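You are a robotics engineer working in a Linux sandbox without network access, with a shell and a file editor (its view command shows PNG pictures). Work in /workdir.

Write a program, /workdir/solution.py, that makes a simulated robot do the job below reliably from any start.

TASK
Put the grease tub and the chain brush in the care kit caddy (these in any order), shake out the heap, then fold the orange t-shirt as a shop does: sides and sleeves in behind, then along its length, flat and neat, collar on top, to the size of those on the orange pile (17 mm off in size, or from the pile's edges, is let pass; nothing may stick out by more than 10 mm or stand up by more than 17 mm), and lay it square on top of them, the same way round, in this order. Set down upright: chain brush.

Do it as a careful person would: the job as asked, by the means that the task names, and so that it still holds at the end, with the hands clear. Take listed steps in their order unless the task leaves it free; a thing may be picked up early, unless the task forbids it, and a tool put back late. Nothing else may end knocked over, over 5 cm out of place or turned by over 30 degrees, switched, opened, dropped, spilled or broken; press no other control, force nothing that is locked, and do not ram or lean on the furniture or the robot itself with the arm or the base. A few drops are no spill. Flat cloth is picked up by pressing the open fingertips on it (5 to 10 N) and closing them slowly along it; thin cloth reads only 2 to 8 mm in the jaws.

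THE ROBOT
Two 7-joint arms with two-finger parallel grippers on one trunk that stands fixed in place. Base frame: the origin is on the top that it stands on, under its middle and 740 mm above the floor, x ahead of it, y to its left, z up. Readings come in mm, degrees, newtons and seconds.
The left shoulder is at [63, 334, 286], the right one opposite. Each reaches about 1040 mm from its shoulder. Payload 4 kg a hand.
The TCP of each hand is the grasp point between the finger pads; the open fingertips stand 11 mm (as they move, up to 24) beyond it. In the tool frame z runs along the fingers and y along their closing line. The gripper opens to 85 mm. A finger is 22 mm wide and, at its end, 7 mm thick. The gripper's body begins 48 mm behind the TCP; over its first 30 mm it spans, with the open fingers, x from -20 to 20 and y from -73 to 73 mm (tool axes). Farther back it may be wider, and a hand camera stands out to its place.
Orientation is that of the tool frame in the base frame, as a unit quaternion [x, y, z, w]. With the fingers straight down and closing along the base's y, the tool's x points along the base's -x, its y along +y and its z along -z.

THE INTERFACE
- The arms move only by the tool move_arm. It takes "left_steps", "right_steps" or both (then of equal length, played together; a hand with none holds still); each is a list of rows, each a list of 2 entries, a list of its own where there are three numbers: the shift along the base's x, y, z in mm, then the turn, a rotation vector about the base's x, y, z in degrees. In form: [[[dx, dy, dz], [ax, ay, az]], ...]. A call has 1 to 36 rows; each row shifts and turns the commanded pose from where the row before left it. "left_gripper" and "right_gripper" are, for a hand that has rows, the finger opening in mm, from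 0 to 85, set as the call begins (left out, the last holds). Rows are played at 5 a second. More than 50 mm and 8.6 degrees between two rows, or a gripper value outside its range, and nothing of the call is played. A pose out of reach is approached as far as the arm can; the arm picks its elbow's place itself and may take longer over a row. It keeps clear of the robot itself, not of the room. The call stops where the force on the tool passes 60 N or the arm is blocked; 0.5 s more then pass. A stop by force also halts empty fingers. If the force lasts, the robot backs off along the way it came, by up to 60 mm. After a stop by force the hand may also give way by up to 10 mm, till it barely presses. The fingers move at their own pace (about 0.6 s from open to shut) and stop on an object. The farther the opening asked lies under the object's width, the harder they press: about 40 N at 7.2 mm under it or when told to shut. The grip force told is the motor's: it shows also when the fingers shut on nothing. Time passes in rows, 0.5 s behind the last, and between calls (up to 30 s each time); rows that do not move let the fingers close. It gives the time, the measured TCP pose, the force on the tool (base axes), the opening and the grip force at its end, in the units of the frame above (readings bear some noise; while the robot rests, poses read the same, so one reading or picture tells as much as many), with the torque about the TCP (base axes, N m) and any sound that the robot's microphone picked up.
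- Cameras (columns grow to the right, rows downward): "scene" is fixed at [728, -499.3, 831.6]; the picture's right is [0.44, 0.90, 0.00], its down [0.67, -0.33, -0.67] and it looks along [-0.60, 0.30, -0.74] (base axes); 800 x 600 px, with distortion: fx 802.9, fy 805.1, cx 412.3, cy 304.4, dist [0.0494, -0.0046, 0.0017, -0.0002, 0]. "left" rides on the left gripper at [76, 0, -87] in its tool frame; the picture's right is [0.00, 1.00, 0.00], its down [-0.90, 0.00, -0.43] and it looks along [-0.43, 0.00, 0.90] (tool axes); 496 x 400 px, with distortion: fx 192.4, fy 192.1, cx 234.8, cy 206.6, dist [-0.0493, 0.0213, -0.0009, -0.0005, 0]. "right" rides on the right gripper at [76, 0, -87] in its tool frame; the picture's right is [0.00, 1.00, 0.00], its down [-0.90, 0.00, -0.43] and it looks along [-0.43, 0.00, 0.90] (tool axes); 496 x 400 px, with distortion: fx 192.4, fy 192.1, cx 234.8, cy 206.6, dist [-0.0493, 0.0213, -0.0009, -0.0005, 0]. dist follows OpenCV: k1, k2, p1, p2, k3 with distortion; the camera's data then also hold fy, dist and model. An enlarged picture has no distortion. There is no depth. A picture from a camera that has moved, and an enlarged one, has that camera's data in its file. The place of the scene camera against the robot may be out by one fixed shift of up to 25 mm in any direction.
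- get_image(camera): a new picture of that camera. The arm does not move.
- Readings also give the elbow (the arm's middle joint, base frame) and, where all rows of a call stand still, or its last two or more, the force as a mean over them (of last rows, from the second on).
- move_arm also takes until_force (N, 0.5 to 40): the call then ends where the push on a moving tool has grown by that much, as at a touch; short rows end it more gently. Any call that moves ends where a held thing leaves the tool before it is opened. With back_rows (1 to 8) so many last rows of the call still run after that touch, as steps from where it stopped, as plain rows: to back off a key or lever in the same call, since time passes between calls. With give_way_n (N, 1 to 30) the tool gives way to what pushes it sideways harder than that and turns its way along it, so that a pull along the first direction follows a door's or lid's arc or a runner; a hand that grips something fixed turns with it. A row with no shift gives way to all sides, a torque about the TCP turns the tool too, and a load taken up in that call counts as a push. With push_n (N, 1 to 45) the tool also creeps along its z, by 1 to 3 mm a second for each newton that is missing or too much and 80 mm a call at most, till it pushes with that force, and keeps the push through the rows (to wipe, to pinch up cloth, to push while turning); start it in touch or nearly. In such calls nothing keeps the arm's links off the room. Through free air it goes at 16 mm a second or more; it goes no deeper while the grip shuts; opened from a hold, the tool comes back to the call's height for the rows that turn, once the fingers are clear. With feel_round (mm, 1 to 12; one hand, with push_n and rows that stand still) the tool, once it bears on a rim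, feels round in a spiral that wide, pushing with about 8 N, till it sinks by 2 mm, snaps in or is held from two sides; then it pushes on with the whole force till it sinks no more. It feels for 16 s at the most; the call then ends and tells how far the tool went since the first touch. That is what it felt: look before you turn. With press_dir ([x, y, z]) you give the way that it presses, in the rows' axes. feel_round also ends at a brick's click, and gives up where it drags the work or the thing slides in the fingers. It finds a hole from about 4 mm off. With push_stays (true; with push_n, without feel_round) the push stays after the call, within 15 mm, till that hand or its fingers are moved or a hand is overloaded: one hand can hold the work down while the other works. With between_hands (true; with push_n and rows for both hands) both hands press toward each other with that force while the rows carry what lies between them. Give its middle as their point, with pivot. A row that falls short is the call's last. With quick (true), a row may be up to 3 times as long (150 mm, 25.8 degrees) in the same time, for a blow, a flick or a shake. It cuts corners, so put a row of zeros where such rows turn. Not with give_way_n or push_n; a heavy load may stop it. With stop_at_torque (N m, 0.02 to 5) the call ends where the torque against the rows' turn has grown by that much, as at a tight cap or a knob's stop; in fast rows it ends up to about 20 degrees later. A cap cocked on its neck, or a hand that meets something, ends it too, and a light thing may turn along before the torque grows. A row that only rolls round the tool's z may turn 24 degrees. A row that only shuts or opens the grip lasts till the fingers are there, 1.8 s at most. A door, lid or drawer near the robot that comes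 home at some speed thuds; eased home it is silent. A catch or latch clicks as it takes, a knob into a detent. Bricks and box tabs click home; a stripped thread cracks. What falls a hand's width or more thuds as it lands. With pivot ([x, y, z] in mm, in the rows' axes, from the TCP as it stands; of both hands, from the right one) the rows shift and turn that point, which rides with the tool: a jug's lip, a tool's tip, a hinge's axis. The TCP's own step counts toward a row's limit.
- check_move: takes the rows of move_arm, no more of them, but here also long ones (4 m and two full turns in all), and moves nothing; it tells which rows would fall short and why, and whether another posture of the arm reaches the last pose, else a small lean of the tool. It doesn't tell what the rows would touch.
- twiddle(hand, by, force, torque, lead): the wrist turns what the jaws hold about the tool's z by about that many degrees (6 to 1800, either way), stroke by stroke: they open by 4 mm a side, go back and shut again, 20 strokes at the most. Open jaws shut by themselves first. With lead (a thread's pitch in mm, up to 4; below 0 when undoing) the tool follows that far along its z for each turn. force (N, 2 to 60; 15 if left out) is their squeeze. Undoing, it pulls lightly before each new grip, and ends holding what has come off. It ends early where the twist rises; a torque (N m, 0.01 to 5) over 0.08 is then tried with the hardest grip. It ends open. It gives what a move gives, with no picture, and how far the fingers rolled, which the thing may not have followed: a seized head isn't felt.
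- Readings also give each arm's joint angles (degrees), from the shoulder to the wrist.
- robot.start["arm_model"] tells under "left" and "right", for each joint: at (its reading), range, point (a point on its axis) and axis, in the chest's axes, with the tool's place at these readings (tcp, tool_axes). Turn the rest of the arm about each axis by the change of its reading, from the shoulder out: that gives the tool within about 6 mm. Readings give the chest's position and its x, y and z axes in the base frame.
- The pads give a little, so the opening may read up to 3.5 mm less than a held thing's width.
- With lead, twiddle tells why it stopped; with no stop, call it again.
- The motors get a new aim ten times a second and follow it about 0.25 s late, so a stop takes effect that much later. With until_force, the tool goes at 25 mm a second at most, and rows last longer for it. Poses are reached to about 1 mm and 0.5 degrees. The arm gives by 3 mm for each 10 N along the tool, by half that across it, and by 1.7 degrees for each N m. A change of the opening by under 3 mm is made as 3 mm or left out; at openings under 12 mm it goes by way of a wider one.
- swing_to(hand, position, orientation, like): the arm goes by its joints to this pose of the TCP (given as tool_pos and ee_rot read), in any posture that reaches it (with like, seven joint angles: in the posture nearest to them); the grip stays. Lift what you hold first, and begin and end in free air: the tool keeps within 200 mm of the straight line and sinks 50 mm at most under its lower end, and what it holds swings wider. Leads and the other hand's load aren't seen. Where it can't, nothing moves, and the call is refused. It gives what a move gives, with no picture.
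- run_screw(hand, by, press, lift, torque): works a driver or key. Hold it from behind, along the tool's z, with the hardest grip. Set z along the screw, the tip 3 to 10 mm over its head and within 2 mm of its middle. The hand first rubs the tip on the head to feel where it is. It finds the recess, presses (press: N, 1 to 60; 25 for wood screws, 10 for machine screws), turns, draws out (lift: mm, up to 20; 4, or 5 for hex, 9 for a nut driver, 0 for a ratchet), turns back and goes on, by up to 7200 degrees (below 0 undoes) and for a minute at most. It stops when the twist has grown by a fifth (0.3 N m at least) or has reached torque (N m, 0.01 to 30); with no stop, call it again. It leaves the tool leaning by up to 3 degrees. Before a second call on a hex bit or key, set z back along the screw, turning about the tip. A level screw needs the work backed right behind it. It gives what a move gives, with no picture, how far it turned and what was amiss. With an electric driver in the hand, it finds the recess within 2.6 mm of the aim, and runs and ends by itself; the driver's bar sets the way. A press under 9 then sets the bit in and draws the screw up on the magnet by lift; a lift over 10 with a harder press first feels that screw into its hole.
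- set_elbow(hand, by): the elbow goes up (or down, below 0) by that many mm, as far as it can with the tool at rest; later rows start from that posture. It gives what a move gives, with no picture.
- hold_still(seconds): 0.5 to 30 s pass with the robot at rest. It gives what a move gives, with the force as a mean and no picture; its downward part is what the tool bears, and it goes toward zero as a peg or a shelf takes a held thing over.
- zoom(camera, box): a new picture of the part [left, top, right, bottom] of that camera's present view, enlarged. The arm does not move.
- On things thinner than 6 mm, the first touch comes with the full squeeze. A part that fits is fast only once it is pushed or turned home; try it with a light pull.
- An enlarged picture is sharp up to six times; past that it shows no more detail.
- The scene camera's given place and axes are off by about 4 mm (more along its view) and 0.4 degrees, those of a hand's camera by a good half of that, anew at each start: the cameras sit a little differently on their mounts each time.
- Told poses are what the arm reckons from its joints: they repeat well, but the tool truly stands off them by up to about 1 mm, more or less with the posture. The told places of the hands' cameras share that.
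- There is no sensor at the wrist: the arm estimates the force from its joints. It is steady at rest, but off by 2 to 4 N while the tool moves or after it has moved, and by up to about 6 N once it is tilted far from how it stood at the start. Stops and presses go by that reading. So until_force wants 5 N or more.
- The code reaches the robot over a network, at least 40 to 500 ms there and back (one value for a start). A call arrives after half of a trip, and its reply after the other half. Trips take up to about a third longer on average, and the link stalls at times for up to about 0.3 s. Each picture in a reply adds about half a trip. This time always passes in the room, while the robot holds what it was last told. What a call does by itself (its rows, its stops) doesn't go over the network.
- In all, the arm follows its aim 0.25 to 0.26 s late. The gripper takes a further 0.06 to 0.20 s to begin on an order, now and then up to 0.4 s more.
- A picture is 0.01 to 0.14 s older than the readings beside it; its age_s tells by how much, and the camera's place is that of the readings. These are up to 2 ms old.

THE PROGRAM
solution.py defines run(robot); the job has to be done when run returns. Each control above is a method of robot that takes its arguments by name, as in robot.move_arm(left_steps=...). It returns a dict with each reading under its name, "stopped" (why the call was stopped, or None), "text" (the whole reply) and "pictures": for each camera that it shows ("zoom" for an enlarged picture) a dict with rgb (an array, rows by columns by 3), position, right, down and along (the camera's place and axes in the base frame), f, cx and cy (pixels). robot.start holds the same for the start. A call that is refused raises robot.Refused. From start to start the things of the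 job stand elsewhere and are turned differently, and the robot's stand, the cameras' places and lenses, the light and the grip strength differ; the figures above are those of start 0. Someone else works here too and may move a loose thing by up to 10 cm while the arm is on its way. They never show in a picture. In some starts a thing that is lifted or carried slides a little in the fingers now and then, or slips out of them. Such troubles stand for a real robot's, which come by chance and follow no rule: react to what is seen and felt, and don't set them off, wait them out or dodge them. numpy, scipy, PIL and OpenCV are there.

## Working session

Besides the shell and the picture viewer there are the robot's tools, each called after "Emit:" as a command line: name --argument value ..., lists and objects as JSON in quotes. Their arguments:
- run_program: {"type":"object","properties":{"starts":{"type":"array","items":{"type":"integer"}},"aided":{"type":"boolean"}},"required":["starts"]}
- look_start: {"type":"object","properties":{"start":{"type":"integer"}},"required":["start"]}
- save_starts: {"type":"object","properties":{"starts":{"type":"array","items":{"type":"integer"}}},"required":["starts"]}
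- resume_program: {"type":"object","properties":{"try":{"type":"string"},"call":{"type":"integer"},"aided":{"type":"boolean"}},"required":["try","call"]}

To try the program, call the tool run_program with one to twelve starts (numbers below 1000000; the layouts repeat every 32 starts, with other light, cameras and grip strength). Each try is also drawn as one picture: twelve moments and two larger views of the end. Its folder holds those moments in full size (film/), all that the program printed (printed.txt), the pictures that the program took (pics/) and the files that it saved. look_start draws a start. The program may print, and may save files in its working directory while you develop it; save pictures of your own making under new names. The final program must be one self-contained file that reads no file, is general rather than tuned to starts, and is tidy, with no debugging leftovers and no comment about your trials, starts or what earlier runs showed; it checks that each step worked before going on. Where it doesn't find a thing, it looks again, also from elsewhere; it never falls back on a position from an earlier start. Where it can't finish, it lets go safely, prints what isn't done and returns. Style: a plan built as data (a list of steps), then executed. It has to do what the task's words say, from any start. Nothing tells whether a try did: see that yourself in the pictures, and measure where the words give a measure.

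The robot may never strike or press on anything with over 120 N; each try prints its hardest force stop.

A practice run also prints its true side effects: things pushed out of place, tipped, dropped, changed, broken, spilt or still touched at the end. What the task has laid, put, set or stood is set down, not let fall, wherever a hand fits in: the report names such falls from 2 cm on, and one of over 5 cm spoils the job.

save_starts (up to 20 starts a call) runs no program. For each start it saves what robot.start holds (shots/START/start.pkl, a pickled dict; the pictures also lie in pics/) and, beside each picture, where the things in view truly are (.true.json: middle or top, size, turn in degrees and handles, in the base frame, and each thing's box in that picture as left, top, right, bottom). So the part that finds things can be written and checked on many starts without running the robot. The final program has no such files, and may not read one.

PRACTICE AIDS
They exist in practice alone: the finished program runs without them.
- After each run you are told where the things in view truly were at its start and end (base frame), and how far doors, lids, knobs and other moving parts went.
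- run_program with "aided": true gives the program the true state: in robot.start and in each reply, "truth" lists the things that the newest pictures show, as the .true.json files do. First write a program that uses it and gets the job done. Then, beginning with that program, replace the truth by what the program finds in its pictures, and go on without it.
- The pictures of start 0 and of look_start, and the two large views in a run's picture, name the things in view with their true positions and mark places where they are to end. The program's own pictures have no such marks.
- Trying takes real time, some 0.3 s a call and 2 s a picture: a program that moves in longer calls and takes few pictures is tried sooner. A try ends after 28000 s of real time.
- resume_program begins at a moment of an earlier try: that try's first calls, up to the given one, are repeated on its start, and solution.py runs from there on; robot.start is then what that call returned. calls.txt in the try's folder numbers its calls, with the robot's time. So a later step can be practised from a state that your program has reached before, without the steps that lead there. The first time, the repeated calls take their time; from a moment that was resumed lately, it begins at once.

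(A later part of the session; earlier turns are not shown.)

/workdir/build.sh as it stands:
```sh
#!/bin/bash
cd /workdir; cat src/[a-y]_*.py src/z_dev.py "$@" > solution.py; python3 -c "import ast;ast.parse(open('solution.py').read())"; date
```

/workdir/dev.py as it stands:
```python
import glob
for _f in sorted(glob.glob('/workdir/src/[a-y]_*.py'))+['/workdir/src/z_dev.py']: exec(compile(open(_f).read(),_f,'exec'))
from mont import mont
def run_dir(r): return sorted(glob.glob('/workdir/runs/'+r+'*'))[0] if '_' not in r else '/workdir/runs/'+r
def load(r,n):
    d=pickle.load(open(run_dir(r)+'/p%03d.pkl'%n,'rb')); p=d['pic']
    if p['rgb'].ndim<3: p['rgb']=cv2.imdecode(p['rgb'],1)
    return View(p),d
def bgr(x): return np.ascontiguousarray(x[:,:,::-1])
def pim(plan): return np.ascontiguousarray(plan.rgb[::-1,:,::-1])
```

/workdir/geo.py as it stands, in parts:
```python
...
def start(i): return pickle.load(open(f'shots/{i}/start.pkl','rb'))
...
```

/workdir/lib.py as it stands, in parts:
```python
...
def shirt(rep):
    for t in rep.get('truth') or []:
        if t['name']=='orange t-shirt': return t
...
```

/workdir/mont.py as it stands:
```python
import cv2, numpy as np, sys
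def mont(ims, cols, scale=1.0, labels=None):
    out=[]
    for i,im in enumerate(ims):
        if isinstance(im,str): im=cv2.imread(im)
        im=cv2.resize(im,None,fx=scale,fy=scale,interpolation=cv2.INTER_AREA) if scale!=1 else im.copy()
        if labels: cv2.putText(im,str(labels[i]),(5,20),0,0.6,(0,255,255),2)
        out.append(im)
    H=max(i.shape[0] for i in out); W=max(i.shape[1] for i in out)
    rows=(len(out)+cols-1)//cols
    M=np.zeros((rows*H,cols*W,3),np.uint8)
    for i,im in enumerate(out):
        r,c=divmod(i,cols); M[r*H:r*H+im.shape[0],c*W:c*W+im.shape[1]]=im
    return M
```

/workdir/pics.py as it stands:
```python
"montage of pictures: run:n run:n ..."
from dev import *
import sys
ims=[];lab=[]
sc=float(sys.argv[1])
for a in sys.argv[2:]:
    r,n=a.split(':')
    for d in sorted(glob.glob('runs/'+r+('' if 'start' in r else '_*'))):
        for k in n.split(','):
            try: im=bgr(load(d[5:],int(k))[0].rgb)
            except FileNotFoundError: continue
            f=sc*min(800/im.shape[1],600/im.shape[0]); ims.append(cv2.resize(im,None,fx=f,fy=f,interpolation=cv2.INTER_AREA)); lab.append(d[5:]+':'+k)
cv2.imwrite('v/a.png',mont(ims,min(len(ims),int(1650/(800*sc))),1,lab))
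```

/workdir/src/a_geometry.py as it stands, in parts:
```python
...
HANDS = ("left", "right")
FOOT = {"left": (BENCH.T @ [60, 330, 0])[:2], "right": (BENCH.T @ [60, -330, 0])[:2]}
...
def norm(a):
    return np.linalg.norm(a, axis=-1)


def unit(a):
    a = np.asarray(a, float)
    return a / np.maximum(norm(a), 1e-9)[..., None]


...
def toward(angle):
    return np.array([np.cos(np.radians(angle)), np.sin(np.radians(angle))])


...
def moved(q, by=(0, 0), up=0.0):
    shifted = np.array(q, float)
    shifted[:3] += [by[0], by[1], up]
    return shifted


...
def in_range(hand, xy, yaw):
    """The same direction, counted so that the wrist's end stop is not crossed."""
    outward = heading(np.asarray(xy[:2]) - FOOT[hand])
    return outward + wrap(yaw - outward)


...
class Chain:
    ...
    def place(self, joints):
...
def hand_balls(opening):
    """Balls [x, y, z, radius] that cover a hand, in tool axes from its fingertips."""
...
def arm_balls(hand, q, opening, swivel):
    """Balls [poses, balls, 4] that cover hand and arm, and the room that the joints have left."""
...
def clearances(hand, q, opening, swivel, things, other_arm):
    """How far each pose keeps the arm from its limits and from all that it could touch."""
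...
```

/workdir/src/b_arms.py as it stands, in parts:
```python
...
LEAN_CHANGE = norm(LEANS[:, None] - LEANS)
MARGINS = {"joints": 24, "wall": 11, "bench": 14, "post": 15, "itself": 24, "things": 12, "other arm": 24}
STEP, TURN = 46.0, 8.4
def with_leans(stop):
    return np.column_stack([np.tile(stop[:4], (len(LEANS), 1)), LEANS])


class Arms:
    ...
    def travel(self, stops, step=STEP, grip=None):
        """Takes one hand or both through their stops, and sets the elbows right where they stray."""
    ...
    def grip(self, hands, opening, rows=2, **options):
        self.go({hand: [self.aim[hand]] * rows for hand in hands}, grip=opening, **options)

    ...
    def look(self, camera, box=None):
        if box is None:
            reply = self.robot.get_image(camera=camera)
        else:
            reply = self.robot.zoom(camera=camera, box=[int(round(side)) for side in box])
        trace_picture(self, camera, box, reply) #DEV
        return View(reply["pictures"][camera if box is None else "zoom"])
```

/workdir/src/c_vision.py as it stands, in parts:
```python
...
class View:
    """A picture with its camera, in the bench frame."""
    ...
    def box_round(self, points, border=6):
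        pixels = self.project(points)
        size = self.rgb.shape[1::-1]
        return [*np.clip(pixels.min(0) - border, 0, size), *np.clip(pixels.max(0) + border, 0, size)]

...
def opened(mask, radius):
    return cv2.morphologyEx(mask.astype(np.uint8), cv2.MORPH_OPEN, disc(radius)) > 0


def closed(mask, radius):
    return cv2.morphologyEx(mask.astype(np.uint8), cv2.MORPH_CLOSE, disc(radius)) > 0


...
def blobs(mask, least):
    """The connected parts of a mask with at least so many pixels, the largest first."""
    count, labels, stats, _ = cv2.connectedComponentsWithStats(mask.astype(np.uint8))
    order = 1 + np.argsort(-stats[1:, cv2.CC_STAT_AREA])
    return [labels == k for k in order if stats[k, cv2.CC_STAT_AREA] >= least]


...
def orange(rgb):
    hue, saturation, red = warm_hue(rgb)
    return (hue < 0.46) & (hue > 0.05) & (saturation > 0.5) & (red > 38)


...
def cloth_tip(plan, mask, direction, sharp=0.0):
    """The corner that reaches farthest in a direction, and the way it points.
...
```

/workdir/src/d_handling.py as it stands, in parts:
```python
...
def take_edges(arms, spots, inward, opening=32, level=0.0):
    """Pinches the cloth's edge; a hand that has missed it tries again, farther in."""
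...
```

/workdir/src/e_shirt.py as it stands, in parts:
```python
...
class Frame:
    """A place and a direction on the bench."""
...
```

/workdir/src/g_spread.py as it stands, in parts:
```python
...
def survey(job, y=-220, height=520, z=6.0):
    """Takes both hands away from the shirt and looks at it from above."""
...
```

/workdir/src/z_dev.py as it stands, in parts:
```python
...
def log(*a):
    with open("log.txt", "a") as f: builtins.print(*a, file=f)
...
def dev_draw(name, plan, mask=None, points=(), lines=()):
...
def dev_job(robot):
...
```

```bash
cd /workdir && cat > piles.py <<'E'
from dev import *
import os
if not os.path.exists('piles.pkl'):
    R={}
    for s in range(32):
        st=pickle.load(open('shots/%d/start.pkl'%s,'rb')); v=View(st['pictures']['scene'])
        plan=v.plan((-600,-250),(-70,220),55,1.5); m=opened(orange(plan.rgb)&plan.seen,1); m=closed(m,25); m=ndimage.binary_fill_holes(blobs(m,500)[0])
        (c,(a,b),ang)=cv2.minAreaRect(plan.grid[m].astype(np.float32)); ang=(ang-45)%90+45
        R[s]=(np.array(c)-22*unit(v.eye[:2]-c),ang,a,b)
    pickle.dump(R,open('piles.pkl','wb'))
PILES={s:Frame(c+107*toward(a),a) for s,(c,a,_,_) in pickle.load(open('piles.pkl','rb')).items()}
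E
cat > t7.py <<'E'
exec(open('/workdir/piles.py').read())
sw=np.radians(np.arange(-110,111,10))
def best(p,y,z,x=-68):
    stop=[*p.place(x,y),z,p.angle-90]
    out=[]
    for yaw in (p.angle-90,p.angle+90):
        stop[3]=in_range('right',stop[:2],yaw); P=with_leans(stop)
        for s in sw:
            c=clearances('right',P,8,s,np.zeros((0,7)),np.array([[*FOOT['left'],h,50] for h in (50,120,200,290)]))
            balls=arm_balls('right',P,8,s)[0]
            m=np.min([c['joints'],c['post'],c['wall'],c['itself'],c['other arm'],(balls[:,8:,2]-balls[:,8:,3]).min(1)],0)
            n=len(hand_balls(8)); el=balls[:,n+3,:3]; wr=balls[:,n-5,:3]
            pts=np.stack([np.tile([*FOOT['right'],286],(len(el),1)),el,wr,P[:,:3]],1); pole=-(6+(np.maximum(pts[...,2],120)-120)*144/820)
            ang=np.arctan2(pts[...,1]-pole,pts[...,0]-pole); side=(np.diff(np.unwrap(ang,axis=1),axis=1).sum(1))>0
            sc=np.minimum(m,40)-0.25*norm(P[:,4:])-0.1*abs(np.degrees(s))-1000*~side; k=np.argmax(sc); out.append((sc[k],int(m[k])-1000*int(not side[k]),int(round(np.degrees(s))),P[k,3:].round().astype(int).tolist()))
    return max(out)[1:]
for s,p in sorted(PILES.items(),key=lambda i:i[1].origin[1]):
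    print(s,p.place(0,-107).round(),round(p.angle),*[str(best(p,y,z)).replace(' ','') for y,z in ((-210,280),(-110,190),(-20,70))])
E
python3 t7.py
```

```text
13 [-285. -146.] 63 (-22,-100,[-27,-13,-13]) (46,-40,[153,0,-37]) (45,-30,[153,0,-24])
18 [-204. -132.] 76 (9,-40,[-14,0,-45]) (40,-50,[166,15,-26]) (19,-30,[166,32,-19])
12 [-282. -128.] 79 (27,-30,[-11,-14,-52]) (40,-50,[169,0,-24]) (40,-40,[169,-3,-13])
26 [-295. -112.] 69 (-2,-20,[-21,-27,-47]) (40,-30,[159,-8,-29]) (40,-50,[159,0,-8])
1 [-208.  -85.] 87 (38,-40,[-3,23,-39]) (42,-50,[177,17,-17]) (41,0,[177,0,-18])
4 [-269.  -83.] 96 (40,-30,[186,0,-37]) (49,-20,[186,-6,-23]) (40,-20,[186,0,-8])
23 [-226.  -75.] 92 (39,-50,[182,19,-32]) (44,-10,[182,8,-29]) (44,-20,[182,-4,-7])
19 [-307.  -41.] 49 (40,-40,[319,-19,-32]) (40,-40,[319,0,-18]) (40,-20,[139,-3,-13])
14 [-198.  -37.] 47 (39,-20,[137,-10,-36]) (40,-20,[137,6,-23]) (22,0,[137,15,-26])
5 [-258.  -63.] 96 (40,-30,[186,10,-36]) (41,-20,[186,-5,-17]) (39,-30,[186,0,0])
7 [-268.  -48.] 79 (46,-10,[169,-12,-43]) (40,-10,[169,-12,-21]) (52,-20,[169,-4,-7])
27 [-203.  -46.] 90 (32,-40,[180,23,-39]) (39,0,[180,8,-29]) (40,-10,[180,-2,-3])
25 [-260.  -23.] 123 (40,-10,[213,6,-23]) (49,-20,[213,-4,-7]) (45,-20,[213,0,0])
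15 [-317.  -40.] 91 (44,-20,[181,-10,-36]) (40,-20,[181,-5,-17]) (48,-30,[181,0,0])
21 [-302.  -33.] 109 (45,-10,[199,-8,-29]) (41,-20,[199,-7,-11]) (53,-30,[199,0,0])
28 [-270.  -34.] 80 (49,-20,[170,-10,-36]) (40,-30,[170,-3,-13]) (47,-30,[170,0,0])
30 [-286.  -24.] 108 (41,-20,[198,0,-24]) (48,-30,[198,-4,-7]) (43,-20,[198,0,0])
29 [-228.    1.] 127 (26,-30,[37,21,-12]) (42,-20,[217,0,0]) (43,-10,[217,0,0])
24 [-262.   -7.] 70 (40,-10,[160,-19,-32]) (40,-20,[160,-3,-13]) (42,-20,[160,0,0])
8 [-198.   11.] 127 (11,0,[37,19,-32]) (40,0,[217,-3,-2]) (55,-10,[217,0,0])
20 [-317.   -7.] 101 (44,-10,[191,-15,-26]) (46,-30,[191,-4,-7]) (42,-20,[191,0,0])
9 [-319.    6.] 71 (45,-30,[161,-15,-26]) (44,-40,[161,-4,-7]) (46,-20,[161,0,0])
31 [-303.    4.] 79 (41,-20,[169,-15,-26]) (40,-20,[169,-9,-9]) (54,-20,[169,0,0])
10 [-214.    5.] 85 (37,-30,[175,15,-26]) (42,-10,[175,3,-13]) (54,-10,[175,0,0])
16 [-257.    8.] 79 (42,-10,[169,-8,-29]) (44,-10,[169,-7,-11]) (42,-10,[169,0,0])
3 [-342.   11.] 89 (41,-30,[179,-12,-21]) (47,-30,[179,-4,-7]) (42,-20,[179,0,0])
22 [-320.   19.] 69 (40,-20,[159,-8,-29]) (42,-30,[159,0,-8]) (51,-20,[159,0,0])
17 [-245.   25.] 111 (40,-10,[201,5,-17]) (45,-20,[201,0,0]) (47,-10,[201,0,0])
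11 [-245.   23.] 78 (40,-20,[168,0,-24]) (45,-20,[168,-4,-7]) (53,-10,[168,0,0])
2 [-257.   37.] 61 (40,-20,[151,-12,-21]) (44,-20,[151,-4,-7]) (45,-10,[151,0,0])
0 [-374.   32.] 75 (47,-40,[165,-12,-21]) (52,-40,[165,-7,-4]) (56,-30,[165,0,0])
6 [-265.   53.] 91 (45,-10,[181,-5,-17]) (42,-20,[181,0,0]) (41,-10,[181,0,8])
```

```bash
cd /workdir && cat > ex12.py <<'E'


def shots(arms):
    q = (arms.aim["left"] + arms.aim["right"]) / 2
    arms.look("scene", arms.look("scene").box_round([[q[0] + a, q[1] + b, z] for a in (-130, 130) for b in (-130, 130) for z in (max(q[2] - 260, 0), q[2])]))


def run(robot):
    job = dev_job(robot); arms, shirt = job.arms, job.shirt
    plan, mask = survey(job, -90, 400, 10)
    spots, inward = {}, {}
    for hand, side in zip(HANDS, (1, -1)):
        out = toward(shirt.angle + side * 40)
        tip = cloth_tip(plan, mask, out)[0]
        points = plan.grid[opened(mask, 3)]; reach = points @ out
        tip = points[reach > reach.max() - 4].mean(0)
        spots[hand] = (*(tip - 14 * out), in_range(hand, tip, shirt.angle + side * 130)); inward[hand] = -out
    dev_draw("corners", plan, mask, [s[:2] for s in spots.values()])
    log(spots)
    arms.travel({hand: [u, v, 130, yaw] for hand, (u, v, yaw) in spots.items()})
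    take_edges(arms, spots, inward, 50, 1)
    shots(arms)
    start = {hand: arms.aim[hand][:4].copy() for hand in HANDS}
    way = lambda *yz: {hand: [moved(start[hand], y * shirt.along, z) for y, z in yz] for hand in HANDS}
    arms.travel(way((-15, 60), (-70, 150)), step=30)
    shots(arms)
    arms.travel(way((-140, 220), (-170, 290)), step=30)
    arms.grip(HANDS, 0, rows=4)
    shots(arms)
    arms.travel(way((-100, 290), (-100, 215), (-110, 190), (-155, 155)), step=20)
    shots(arms)
    arms.travel(way((-210, 110), (-255, 62), (-283, 28), (-293, 8)), step=20)
    shots(arms)
    arms.grip(HANDS, 40)
    survey(job, -230, 400, 12)
    arms.look("scene", arms.look("scene").box_round([[*shirt.place(a, b), z] for a in (-130, 130) for b in (-350, -80) for z in (0, 50)]))
E
./build.sh states_.py ex12.py
```

```text
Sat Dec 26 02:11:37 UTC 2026
```

Emit:
resume_program --try "030_start9" --call 104 --aided true

```text
start 9: the program ran to its end; ended at 271 s after 27 calls; force stops 0; side effects: none; picture: runs/034_start9/film.png
truly, at the start (base frame, mm): grease tub middle [285.0, -294.0, 19.0], turned -27.0 degrees; care kit caddy top [304.0, -471.0, 4.0], turned -45.0 degrees; chain brush middle [216.0, -347.0, 18.0], turned -57.0 degrees; orange t-shirt middle [384.0, -10.0, 22.0], its own corners (two of the hem, then the upper outer ends) [[329.0, -1.0, 3.0], [391.0, -8.0, 2.0], [376.0, -80.0, 1.0], [412.0, 110.0, 2.0]], the middle of its top edge [442.0, -7.0, 2.0], 22% lying open; care kit caddy middle [334.0, -441.0, 11.0], turned -45.0 degrees; wash bottle middle [364.0, -206.0, 49.0], turned -45.0 degrees; yellow polishing cloth middle [517.0, -226.0, 16.0], its own corners [[541.0, -240.0, 1.0], [475.0, -301.0, 1.0], [583.0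, -285.0, 48.0], [618.0, -148.0, 1.0]], 27% lying open; oil bottle middle [320.0, -250.0, 44.0], turned -45.0 degrees
truly, at the end (base frame, mm): grease tub middle [354.0, -462.0, 23.0], turned -27.0 degrees; care kit caddy top [304.0, -471.0, 4.0], turned -45.0 degrees; chain brush middle [270.0, -468.0, 22.0], turned -56.0 degrees; orange t-shirt middle [222.0, 77.0, 19.0], its own corners (two of the hem, then the upper outer ends) [[184.0, 127.0, 28.0], [231.0, 139.0, 22.0], [241.0, 62.0, 7.0], [224.0, 88.0, 10.0]], the middle of its top edge [218.0, 116.0, 35.0], 24% lying open; oil bottle middle [320.0, -250.0, 44.0], turned -45.0 degrees; wash bottle middle [364.0, -206.0, 49.0], turned -45.0 degrees; care kit caddy middle [334.0, -441.0, 11.0], turned -45.0 degrees; bottle cap middle [177.0, -392.0, 10.0], turned -45.0 degrees; bottle cap middle [144.0, -426.0, 10.0], turned -45.0 degrees; yellow polishing cloth middle [517.0, -226.0, 16.0], its own corners [[541.0, -240.0, 1.0], [475.0, -301.0, 1.0], [583.0, -285.0, 48.0], [618.0, -148.0, 1.0]], 27% lying open
```

```bash
cd /workdir; cut -c1-160 runs/034_start9/log.txt | grep -v pic; python3 pics.py 0.5 034_start9:2,4,6,8,10,12,14,16
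```

```text
resumed 030_start9 lay the shirt on the pile 104 229.3
#105 l 12 r  6 t233.2 [280, 197, 290, -90, 0, 0] e0.9 F [0, 0, -2] gap 29.7  sw-1 q 56 23 3 75 -1 81 82 
#105 r 12 r  6 t233.2 [449, -41, 260, 20, 0, 0] e1.0 F [0, -1, 2] gap 30.4  sw4 q -23 -9 -16 118 -2 69 -16 
{'left': (np.float64(356.7486219963359), np.float64(231.03541894952156), np.float64(116.40999999999998)), 'right': (np.float64(315.1132459106061), np.float64(97
#108 l 28 r  4 t240.1 [357, 233, 130, 117, -2, -3] e1.6 F [-1, 0, 0] gap 29.7  sw-34 q 71 47 48 76 -37 74 -93 
#108 r 28 r  4 t240.1 [315, 98, 131, 216, 0, 0] e0.9 F [1, -1, 2] gap 30.4  sw-12 q 1 15 -42 125 15 43 116 
#109 l  5 r  6 t241.8 [357, 231, 4, 116, 0, -4] e2.5 F [-1, -1, 6] gap 50.2  sw-33 q 70 56 42 85 -46 57 -85 
#109 r  5 r  6 t241.8 [314, 100, 4, 216, 0, 1] e4.4 F [-1, -1, 13] gap 51.5  sw-11 q 21 33 -19 135 40 16 93 
#110 l  2 r 16 t243.7 [357, 228, 6, 116, 0, -4] e5.8 F [-1, -5, 10] gap 4.3  sw-33 q 70 55 42 85 -46 57 -85 
#110 r  2 r 16 t243.7 [315, 104, 7, 216, 0, 1] e8.7 F [0, 3, 19] gap 6.9  sw-12 q 21 33 -20 134 39 16 93 
#113 l  8 r 20 t246.4 [287, 245, 150, 116, 0, -8] e3.0 F [0, -4, -1] gap 4.3  sw-28 q 72 36 48 93 -37 67 -85 
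#113 r  8 r 20 t246.4 [247, 115, 151, 216, 0, 0] e1.1 F [1, 1, 0] gap 5.9  sw-12 q 13 15 -43 121 14 48 104 
#116 l  8 r 15 t249.2 [190, 269, 290, 116, 0, -8] e2.6 F [1, -3, -4] gap 4.3  sw-16 q 83 14 56 95 -20 80 -94 
#116 r  8 r 15 t249.2 [150, 138, 292, 216, 0, 0] e1.1 F [1, 2, -1] gap 5.9  sw-11 q 24 11 -49 96 8 76 95 
#117 l  4 r  8 t250.6 [190, 269, 290, 116, 0, -8] e2.5 F [1, -3, -4] gap 4.3  sw-16 q 83 14 56 95 -20 80 -94 
#117 r  4 r  8 t250.6 [150, 138, 291, 216, 0, 0] e0.9 F [1, 2, -1] gap 5.9  sw-11 q 24 11 -49 96 8 76 95 
#120 l 14 r 24 t254.5 [205, 266, 155, 116, 0, -8] e2.1 F [-2, -3, 0] gap 4.3  sw-23 q 76 26 52 108 -33 61 -80 
#120 r 14 r 24 t254.5 [165, 135, 156, 216, 0, 0] e1.2 F [2, 2, 2] gap 5.9  sw-15 q 29 19 -43 114 17 51 88 
#123 l 14 r 26 t258.4 [71, 298, 11, 116, 0, -8] e2.6 F [1, -4, 6] gap 4.0  sw-17 q 55 33 34 140 -63 29 -36 
#123 r 14 r 26 t258.4 [32, 169, 13, 216, 0, 0] e4.9 F [3, 1, 10] gap 5.9  sw-20 q 59 43 -29 107 33 37 61 
#126 l  2 r 27 t261.9 [71, 298, 12, 116, 0, -8] e3.3 F [-3, -1, -1] gap 39.9  sw-17 q 56 33 35 140 -62 29 -37 
#126 r  2 r 27 t261.9 [32, 171, 15, 216, 0, 1] e7.6 F [0, 0, 2] gap 39.6  sw-20 q 59 43 -29 107 33 37 61 
#127 l 32 r 16 t269.9 [144, 230, 288, -90, 0, 0] e1.7 F [1, -1, -1] gap 39.9  sw-3 q 83 4 33 101 -2 74 85 
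#127 r 32 r 16 t269.9 [449, -40, 258, 20, 0, 0] e2.3 F [-1, 0, 1] gap 39.9  sw0 q 1 -9 4 119 0 69 -22 
```

View /workdir/v/a.png

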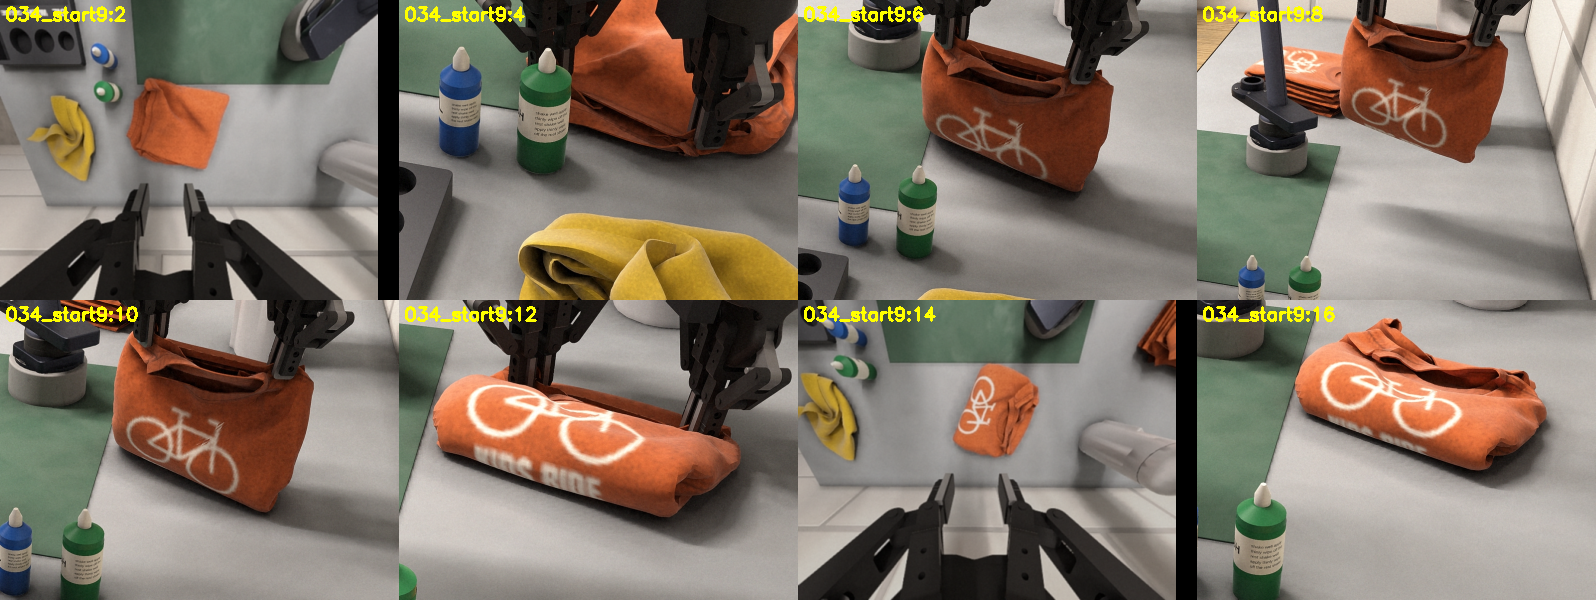

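```bash
cd /workdir && wc -l src/*.py && cat src/a_geometry.py src/b_arms.py
```

```text
  215 src/a_geometry.py
  202 src/b_arms.py
  155 src/c_vision.py
   96 src/d_handling.py
   49 src/e_shirt.py
  222 src/f_kit.py
  130 src/g_spread.py
   68 src/h_fold.py
   73 src/i_pile.py
   49 src/y_plan.py
   80 src/z_dev.py
 1339 total
import cv2
import numpy as np
from scipy import ndimage
from scipy.optimize import least_squares
from scipy.spatial.transform import Rotation

# ---------------------------------------------------------------------------------------------
# Geometry. Work is done in the bench frame: u along the wall, v toward the wall, z up (mm).
# A hand's pose is [u, v, z, yaw, lean u, lean v]: the place of its shut fingertips, the direction
# of its camera's side, and the tilt (degrees) toward which its fingers point.
# ---------------------------------------------------------------------------------------------
BENCH = Rotation.from_euler("z", -45, degrees=True).as_matrix()
WALL = 450.0
HANDS = ("left", "right")
FOOT = {"left": (BENCH.T @ [60, 330, 0])[:2], "right": (BENCH.T @ [60, -330, 0])[:2]}
SHOULDER_Z, UPPER_ARM, FOREARM, WRIST_TO_TIP, TCP_TO_TIP = 286.0, 421.0, 314.0, 334.0, 24.0
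POST = np.array([[0, 0, 0, 0, 0, 35, 48], [-78, -78, 118, 44, 44, 102, 30], [-6, -6, 120, -150, -150, 940, 20]], float)


class Trouble(Exception):
    """A step did not go as planned."""


def other(hand):
    return "right" if hand == "left" else "left"


def norm(a):
    return np.linalg.norm(a, axis=-1)


def unit(a):
    a = np.asarray(a, float)
    return a / np.maximum(norm(a), 1e-9)[..., None]


def heading(d):
    return np.degrees(np.arctan2(d[1], d[0]))


def toward(angle):
    return np.array([np.cos(np.radians(angle)), np.sin(np.radians(angle))])


def left_of(d):
    return np.array([-d[1], d[0]])


def wrap(angle):
    return (angle + 180) % 360 - 180


def moved(q, by=(0, 0), up=0.0):
    shifted = np.array(q, float)
    shifted[:3] += [by[0], by[1], up]
    return shifted


def tool_axes(q):
    """The tool's axes (as columns) in the bench frame, for one pose or many."""
    q = np.asarray(q, float)
    zero = np.zeros_like(q[..., 0])
    tilt = Rotation.from_rotvec(np.stack([q[..., 5], -q[..., 4], zero], -1), degrees=True)
    turn = Rotation.from_rotvec(np.stack([zero, zero, q[..., 3]], -1), degrees=True)
    return (tilt * turn).as_matrix() * [1, -1, -1]


def pose_from_reading(position, quaternion):
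    axes = BENCH.T @ Rotation.from_quat(quaternion).as_matrix()
    lean = unit(axes[:2, 2]) * np.degrees(np.arccos(np.clip(-axes[2, 2], -1, 1)))
    upright = Rotation.from_rotvec([-lean[1], lean[0], 0], degrees=True).as_matrix() @ axes
    return np.array([*(BENCH.T @ position + TCP_TO_TIP * axes[:, 2]), heading(upright[:, 0]), *lean])


def in_range(hand, xy, yaw):
    """The same direction, counted so that the wrist's end stop is not crossed."""
    outward = heading(np.asarray(xy[:2]) - FOOT[hand])
    return outward + wrap(yaw - outward)


def upright_rod(xy, height, radius):
    """An obstacle, given like all others by two ends and a radius."""
    return [xy[0], xy[1], 0, xy[0], xy[1], max(height - 0.6 * radius, 1), radius]


class Chain:
    """An arm's joints: tells how the elbow will swing while the tool follows a path."""

    def __init__(self, hand, model):
        chest = np.array([0, 0, SHOULDER_Z])
        self.hand = hand
        self.zero = np.array(model["at"])
        self.points = (np.array(model["point"]) + chest) @ BENCH
        self.axes = unit(model["axis"]) @ BENCH
        self.tool = BENCH.T @ np.array(model["tool_axes"]).T
        self.tip = (np.array(model["tcp"]) + chest) @ BENCH + TCP_TO_TIP * self.tool[:, 2]

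    def place(self, joints):
        turns = Rotation.from_rotvec(self.axes * (joints - self.zero)[:, None], degrees=True).as_matrix()
        turned, shift, points, axes = np.eye(3), np.zeros(3), [], []
        for point, axis, turn in zip(self.points, self.axes, turns):
            points.append(turned @ point + shift)
            axes.append(turned @ axis)
            shift = shift + turned @ (point - turn @ point)
            turned = turned @ turn
        return turned @ self.tip + shift, turned @ self.tool, np.array(points), np.array(axes)

    def swivel(self, joints):
        """The elbow's angle from upright, about the line from the shoulder to the wrist."""
        points = self.place(joints)[2]
        line, elbow = unit(points[5] - points[1]), points[3] - points[1]
        upward = unit([0, 0, 1] - line * line[2])
        return np.arctan2(elbow @ np.cross(upward, line), elbow @ upward)

    def nearer(self, joints, q, free=1.0):
        """Joint angles that bring the tool nearer to a pose, with the least change."""
        tip, tool, points, axes = self.place(joints)
        jacobian = np.vstack([np.cross(axes, tip - points).T / 1000, axes.T]) * free
        error = [*(q[:3] - tip) / 1000, *Rotation.from_matrix(tool_axes(q) @ tool.T).as_rotvec()]
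        return joints + np.degrees(jacobian.T @ np.linalg.solve(jacobian @ jacobian.T + 1e-5 * np.eye(6), error))

    def follow(self, joints, start, poses):
        """The joint angles at each pose of a path."""
        result = []
        for before, after in zip([start, *poses], poses):
            for q in np.linspace(before, after, 4)[1:]:
                joints = self.nearer(joints, q)
            result.append(joints)
        return np.array(result)

    def posture(self, q):
        """The joint angles for a pose in which the elbow stands over the arm's line."""
        wrist = q[:3] - WRIST_TO_TIP * tool_axes(q)[:, 2] - [*FOOT[self.hand], SHOULDER_Z]
        span, outward, sense = norm(wrist), heading(wrist), -1 if self.hand == "left" else 1
        bend = np.degrees(np.arccos(np.clip((span ** 2 - UPPER_ARM ** 2 - FOREARM ** 2) / (2 * UPPER_ARM * FOREARM), -1, 1)))
        lift = np.degrees(np.arccos(wrist[2] / span)) - heading([UPPER_ARM, 0] + FOREARM * toward(bend))
        turn = sense * (outward - 45)
        reached = np.clip(turn, -165, 165)
        joints = np.array([reached, lift, reached - turn, bend, 0, 180 - lift - bend, sense * (q[3] - outward)])
        for _ in range(5):
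            joints = self.nearer(joints, q, np.arange(7) != 2)
        return joints


def hand_balls(opening):
    """Balls [x, y, z, radius] that cover a hand, in tool axes from its fingertips."""
    half = opening / 2
    balls = [[x, side * y, z, radius] for side in (1, -1) for x, y, z, radius in
             ((6, half + 3, -6, 6), (-6, half + 3, -6, 6), (0, half + 3, -24, 12), (0, half + 10, -46, 17))]
    balls += [[0, side * (0.3 * half + 40), -86, 21] for side in (1, -1)]
    balls += [[0, 0, -99, 40], [0, 0, -144, 45], [0, 0, -199, 45], [0, 0, -264, 45], [0, 0, -334, 58],
              [76, 0, -121, 20], [65, 28, -194, 24], [65, -28, -194, 24], [-52, 0, -134, 24]]
    return np.array(balls, float)


def arm_balls(hand, q, opening, swivel):
    """Balls [poses, balls, 4] that cover hand and arm, and the room that the joints have left."""
    q = np.atleast_2d(q)
    axes, own = tool_axes(q), hand_balls(opening)
    centres = q[:, None, :3] + np.einsum("nij,bj->nbi", axes, own[:, :3])
    shoulder = np.array([*FOOT[hand], SHOULDER_Z])
    wrist = q[:, :3] - WRIST_TO_TIP * axes[:, :, 2]
    span, line = norm(wrist - shoulder), unit(wrist - shoulder)
    along = np.clip((UPPER_ARM ** 2 - FOREARM ** 2 + span ** 2) / (2 * span), 0, UPPER_ARM)
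    upward = unit([0, 0, 1] - line * line[:, 2:])
    swivel = np.reshape(swivel, (-1, 1))
    outward = np.cos(swivel) * upward + np.sin(swivel) * np.cross(upward, line)
    elbow = shoulder + line * along[:, None] + outward * np.sqrt(UPPER_ARM ** 2 - along ** 2)[:, None]
    share = np.array([0.25, 0.5, 0.75, 1.0])[None, :, None]
    forearm = wrist[:, None] + share * (elbow - wrist)[:, None]
    upper = shoulder + (share - 0.25) * (elbow - shoulder)[:, None]
    centres = np.concatenate([centres, forearm, upper], 1)
    radii = np.broadcast_to(np.concatenate([own[:, 3], [45, 45, 48, 64, 66, 50, 50, 52]])[:, None], (*centres.shape[:2], 1))
    bend = np.degrees(np.arccos(np.clip(np.sum(unit(wrist - elbow) * axes[:, :, 2], 1), -1, 1)))
    offset = wrist[:, :2] - FOOT[hand]
    twist = np.abs(q[:, 3] - heading(offset.T))
    slack = np.min([span - 238, 732 - span, norm(offset) - 130, 3 * (117 - bend), 3 * (175 - twist)], 0)
    return np.concatenate([centres, radii], 2), slack


def gap_to_rods(balls, rods):
    gap = np.full(len(balls), np.inf)
    for rod in rods:
        offset, along = balls[..., :3] - rod[:3], rod[3:6] - rod[:3]
        nearest = np.clip(offset @ along / (along @ along), 0, 1)[..., None] * along
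        gap = np.minimum(gap, (norm(offset - nearest) - balls[..., 3]).min(1) - rod[6])
    return gap


def gap_between(balls, others):
    a, b = balls[..., :3], others[..., :3]
    squares = np.sum(a * a, -1)[..., None] + np.sum(b * b, -1)[..., None, :] - 2 * a @ np.swapaxes(b, -1, -2)
    return (np.sqrt(np.maximum(squares, 0)) - balls[..., 3:] - others[..., None, :, 3]).min((-1, -2))


def clearances(hand, q, opening, swivel, things, other_arm):
    """How far each pose keeps the arm from its limits and from all that it could touch."""
    balls, slack = arm_balls(hand, q, opening, swivel)
    gripper = balls[:, :len(hand_balls(opening))]
    column = np.array([upright_rod(FOOT[hand], 290, 50)])
    return {"joints": slack,
            "wall": (WALL - balls[..., 1] - balls[..., 3]).min(1),
            "bench": (gripper[:, 8:, 2] - gripper[:, 8:, 3]).min(1),
            "post": gap_to_rods(balls, POST),
            "itself": np.minimum(gap_to_rods(gripper, column), gap_between(gripper, balls[:, -4:])),
            "things": gap_to_rods(gripper, things),
            "other arm": gap_between(balls, other_arm)}


def block_rods(centre, angle, size, height):
    """Rods that fill a flat block whose length points along the angle."""
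    along, radius = toward(angle), height / 2
    ends = [centre + side * (size[1] / 2 - 0.6 * radius) * along for side in (1, -1)]
    offsets = np.linspace(-1, 1, 5) * (size[0] / 2 - 0.6 * radius)
    return [[*(ends[0] + k * left_of(along)), radius, *(ends[1] + k * left_of(along)), radius, radius + 3] for k in offsets]


# ---------------------------------------------------------------------------------------------
# Motion. A stop is [u, v, z, yaw]; the lean that keeps the arm clear is worked out here.
# ---------------------------------------------------------------------------------------------
LEANS = np.array([[0.0, 0.0]] + [tilt * toward(a) for tilt in (4, 8, 13, 18, 24, 30, 37, 45, 54)
                                 for a in np.arange(0, 360, 15 if tilt > 10 else 30)])
LEAN_CHANGE = norm(LEANS[:, None] - LEANS)
MARGINS = {"joints": 24, "wall": 11, "bench": 14, "post": 15, "itself": 24, "things": 12, "other arm": 24}
STEP, TURN = 46.0, 8.4


def with_leans(stop):
    return np.column_stack([np.tile(stop[:4], (len(LEANS), 1)), LEANS])


class Arms:
    """Moves both hands and keeps the newest readings."""

    def __init__(self, robot):
        self.robot = robot
        self.reading = dict(robot.start)
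        self.chain = {hand: Chain(hand, robot.start["arm_model"][hand]) for hand in HANDS}
        self.things = np.zeros((0, 7))
        self.aim = {}
        for hand in HANDS:
            q = self.measured(hand)
            expected = heading(q[:2] - FOOT[hand]) + self.joints(hand)[6] * (-1 if hand == "left" else 1)
            q[3] = expected + wrap(q[3] - expected)
            self.aim[hand] = q

    def measured(self, hand):
        q = pose_from_reading(self.reading[hand + "_tool_pos"], self.reading[hand + "_ee_rot"])
        if hand in self.aim:
            q[3] = self.aim[hand][3] + wrap(q[3] - self.aim[hand][3])
        return q

    def joints(self, hand):
        return np.array(self.reading[hand + "_joint angles"], float)

    def gap(self, hand):
        return self.reading[hand + "_finger_gap"]

    def force(self, hand):
        return BENCH.T @ self.reading[hand + "_force"]

    def plan(self, stops, opening=None, level=False, spacing=2 * STEP):
        """Poses through the stops, with the least lean that keeps both arms clear.
        With level, the last pose has both fingertips at one height."""
        count = max(len(places) for places in stops.values())
        paths = {hand: [self.aim[hand][:4]] for hand in HANDS}
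        for i in range(count):
            goals = {hand: stops[hand][min(i, len(stops[hand]) - 1)] if hand in stops else paths[hand][0] for hand in HANDS}
            moves = [np.array(goals[hand], float) - paths[hand][-1] for hand in HANDS]
            parts = int(np.ceil(max(max(norm(d[:3]) / spacing, abs(d[3]) / (3.8 * TURN), 1) for d in moves)))
            for hand in HANDS:
                paths[hand] += list(np.linspace(paths[hand][-1], goals[hand], parts + 1)[1:])
        count = len(paths["left"]) - 1
        poses = {hand: np.column_stack([paths[hand][1:], np.tile(self.aim[hand][4:] * (hand not in stops), (count, 1))])
                 for hand in HANDS}
        swivel = {hand: np.full(count, self.chain[hand].swivel(self.joints(hand))) for hand in HANDS}
        width = {hand: max(self.gap(hand), (opening or 0) * (hand in stops)) for hand in HANDS}
        for _ in range(2):
            for hand in stops:
                neighbour = arm_balls(other(hand), poses[other(hand)], width[other(hand)], swivel[other(hand)])[0]
                poses[hand] = self.lean_along(hand, poses[hand], width[hand], swivel[hand], neighbour, level)
                joints = self.chain[hand].follow(self.joints(hand), self.aim[hand], poses[hand])
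                swivel[hand] = np.array([self.chain[hand].swivel(angles) for angles in joints])
        return {hand: poses[hand] for hand in stops}

    def strain(self, hand, poses, opening, swivel, neighbour):
        """What speaks against each of some poses: its lean, and all that it comes too near to."""
        room = clearances(hand, poses, opening, swivel, self.things, neighbour)
        lack = np.array([np.maximum(1 - room[name] / margin, 0) for name, margin in MARGINS.items()])
        return 0.5 * norm(poses[:, 4:]) + np.sum(15 * lack + 70 * lack ** 2, 0)

    def other_arm(self, hand):
        hand = other(hand)
        return arm_balls(hand, self.aim[hand], self.gap(hand), self.chain[hand].swivel(self.joints(hand)))[0][0]

    def lean_along(self, hand, poses, opening, swivel, neighbour, level):
        """The cheapest sequence of leans along a path."""
        change = 0.4 * LEAN_CHANGE + 0.02 * LEAN_CHANGE ** 2
        first = norm(LEANS - self.aim[hand][4:])
        total, choices = 0.4 * first + 0.02 * first ** 2, []
        for i, q in enumerate(poses):
            cost = self.strain(hand, with_leans(q), opening, swivel[i], neighbour[i])
            if level and i == len(poses) - 1:
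                cost += 2.5 * np.abs(LEANS @ left_of(toward(q[3]))) + 0.5 * norm(LEANS)
            if i:
                choices.append(np.argmin(total + change, 1))
                total = np.min(total + change, 1)
            total = total + cost
        picked = [np.argmin(total)]
        for choice in reversed(choices):
            picked.append(choice[picked[-1]])
        return np.column_stack([poses[:, :4], LEANS[picked[::-1]]])

    def sound_part(self, paths):
        """How many poses of the paths can be followed before an elbow has strayed too far."""
        count = len(next(iter(paths.values())))
        for hand, poses in paths.items():
            joints = self.chain[hand].follow(self.joints(hand), self.aim[hand], poses)
            swivel = np.array([self.chain[hand].swivel(angles) for angles in joints])
            room = [clearances(hand, poses, 0, angle, self.things, self.other_arm(hand)) for angle in (swivel, 0)]
            strays = np.abs(swivel) > np.radians(35)
            for name in ("wall", "post"):
                strays |= room[0][name] < np.minimum(room[1][name] - 7, 14)
            count = min([count, *np.nonzero(strays)[0]])
        return count

    def travel(self, stops, step=STEP, grip=None):
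        """Takes one hand or both through their stops, and sets the elbows right where they stray."""
        stops = {hand: np.atleast_2d(np.array(places, float)) for hand, places in stops.items()}
        paths = self.plan(stops, grip, spacing=2 * step)
        count = self.sound_part(paths)
        while count < len(next(iter(paths.values()))):
            if count:
                self.go({hand: path[:count] for hand, path in paths.items()}, step=step, grip=grip)
            for hand in paths:
                self.untwist(hand, 3)
            paths = self.plan({hand: path[count:, :4] for hand, path in paths.items()}, grip, spacing=2.1 * step)
            count = max(self.sound_part(paths), 1)
        self.go(paths, step=step, grip=grip)

    def cut(self, paths, step):
        """Cuts the hands' paths into poses that lie one row apart."""
        poses = {hand: [self.aim[hand].copy()] for hand in paths}
        for hand in paths:
            if self.aim[hand][2] > 30 and not 0.5 < self.gap(hand) < 15:
                poses[hand][0][:3] += np.clip(self.measured(hand)[:3] - self.aim[hand][:3], -1.5, 1.5)
        for i in range(max(len(path) for path in paths.values())):
            goals = {hand: path[min(i, len(path) - 1)] for hand, path in paths.items()}
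            length = step[i] if np.ndim(step) else step
            moves = [goals[hand] - poses[hand][-1] for hand in paths]
            count = max(max(norm(d[:3]) / length, 1.02 * norm(d[3:]) / TURN, 1) for d in moves)
            for hand in paths:
                poses[hand] += list(np.linspace(poses[hand][-1], goals[hand], int(np.ceil(count - 0.01)) + 1)[1:])
        return {hand: np.array(chain) for hand, chain in poses.items()}

    def go(self, paths, step=STEP, grip=None, **options):
        """Takes the hands through their poses together. Tells whether a touch ended the move."""
        chains = self.cut({hand: np.atleast_2d(path) for hand, path in paths.items()}, step)
        count = len(next(iter(chains.values()))) - 1
        for first in range(0, count, 36):
            call = dict(options)
            for hand, chain in chains.items():
                part = chain[first:first + 37]
                axes = tool_axes(part)
                shifts = np.diff(part[:, :3] - TCP_TO_TIP * axes[:, :, 2], axis=0) @ BENCH.T
                turns = Rotation.from_matrix(BENCH @ axes[1:] @ np.swapaxes(BENCH @ axes[:-1], 1, 2))
                call[hand + "_steps"] = np.stack([shifts, turns.as_rotvec(degrees=True)], 1).tolist()
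                if grip is not None:
                    call[hand + "_gripper"] = float(grip)
                self.aim[hand] = part[-1].copy()
            before = {h: self.joints(h) for h in HANDS} #DEV
            reply = self.robot.move_arm(**call)
            self.reading.update(reply)
            trace_move(self, chains, first, reply, before, options) #DEV
            short = "out of reach" in reply["text"] and any(
                norm(self.measured(hand)[:3] - self.aim[hand][:3]) > 8 for hand in chains)
            if reply["stopped"] or short or "push_n" in options:
                for hand in chains:
                    self.aim[hand] = self.measured(hand)
                    self.aim[hand][2] -= 0.3 * max(self.force(hand)[2], 0)
            if reply["stopped"] and "as much as was asked" in reply["stopped"]:
                return True
            if reply["stopped"] and "left the tool" in reply["stopped"] and all(self.gap(hand) > 20 for hand in chains):
                rest = {hand: chain[np.argmin(norm(chain[:, :3] - self.aim[hand][:3])) + 1:] for hand, chain in chains.items()}
                return self.go({hand: [*part, chains[hand][-1]] for hand, part in rest.items()}, **options)
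            if reply["stopped"] or short:
                raise Trouble(reply["stopped"] or "a pose was out of reach")
        return False

    def grip(self, hands, opening, rows=2, **options):
        self.go({hand: [self.aim[hand]] * rows for hand in hands}, grip=opening, **options)

    def swing(self, hand, q):
        """Moves an arm by its joints to a pose in free air, with the elbow over the arm's line."""
        axes = BENCH @ tool_axes(q)
        joints = self.joints(hand) #DEV
        reply = self.robot.swing_to(hand=hand, position=(BENCH @ q[:3] - TCP_TO_TIP * axes[:, 2]).tolist(),
                                    orientation=Rotation.from_matrix(axes).as_quat().tolist(),
                                    like=self.chain[hand].posture(q).tolist())
        self.reading.update(reply)
        self.aim[hand] = np.array(q, float)
        DEV["calls"] = DEV.get("calls", 0) + 1; log("#%d swing" % DEV["calls"], hand, joints.round(), self.joints(hand).round(), self.reading["time_s"], np.round(self.measured(hand) - q, 1), reply["stopped"] or "", "gap", self.gap(hand)) #DEV
        self.aim[hand] = self.measured(hand)
        if reply["stopped"]:
            raise Trouble(reply["stopped"])

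    def untwist(self, hand, limit=15):
        if abs(np.degrees(self.chain[hand].swivel(self.joints(hand)))) > limit or abs(self.joints(hand)[2]) > 2 * limit:
            self.swing(hand, self.aim[hand])

    def look(self, camera, box=None):
        if box is None:
            reply = self.robot.get_image(camera=camera)
        else:
            reply = self.robot.zoom(camera=camera, box=[int(round(side)) for side in box])
        trace_picture(self, camera, box, reply) #DEV
        return View(reply["pictures"][camera if box is None else "zoom"])
```

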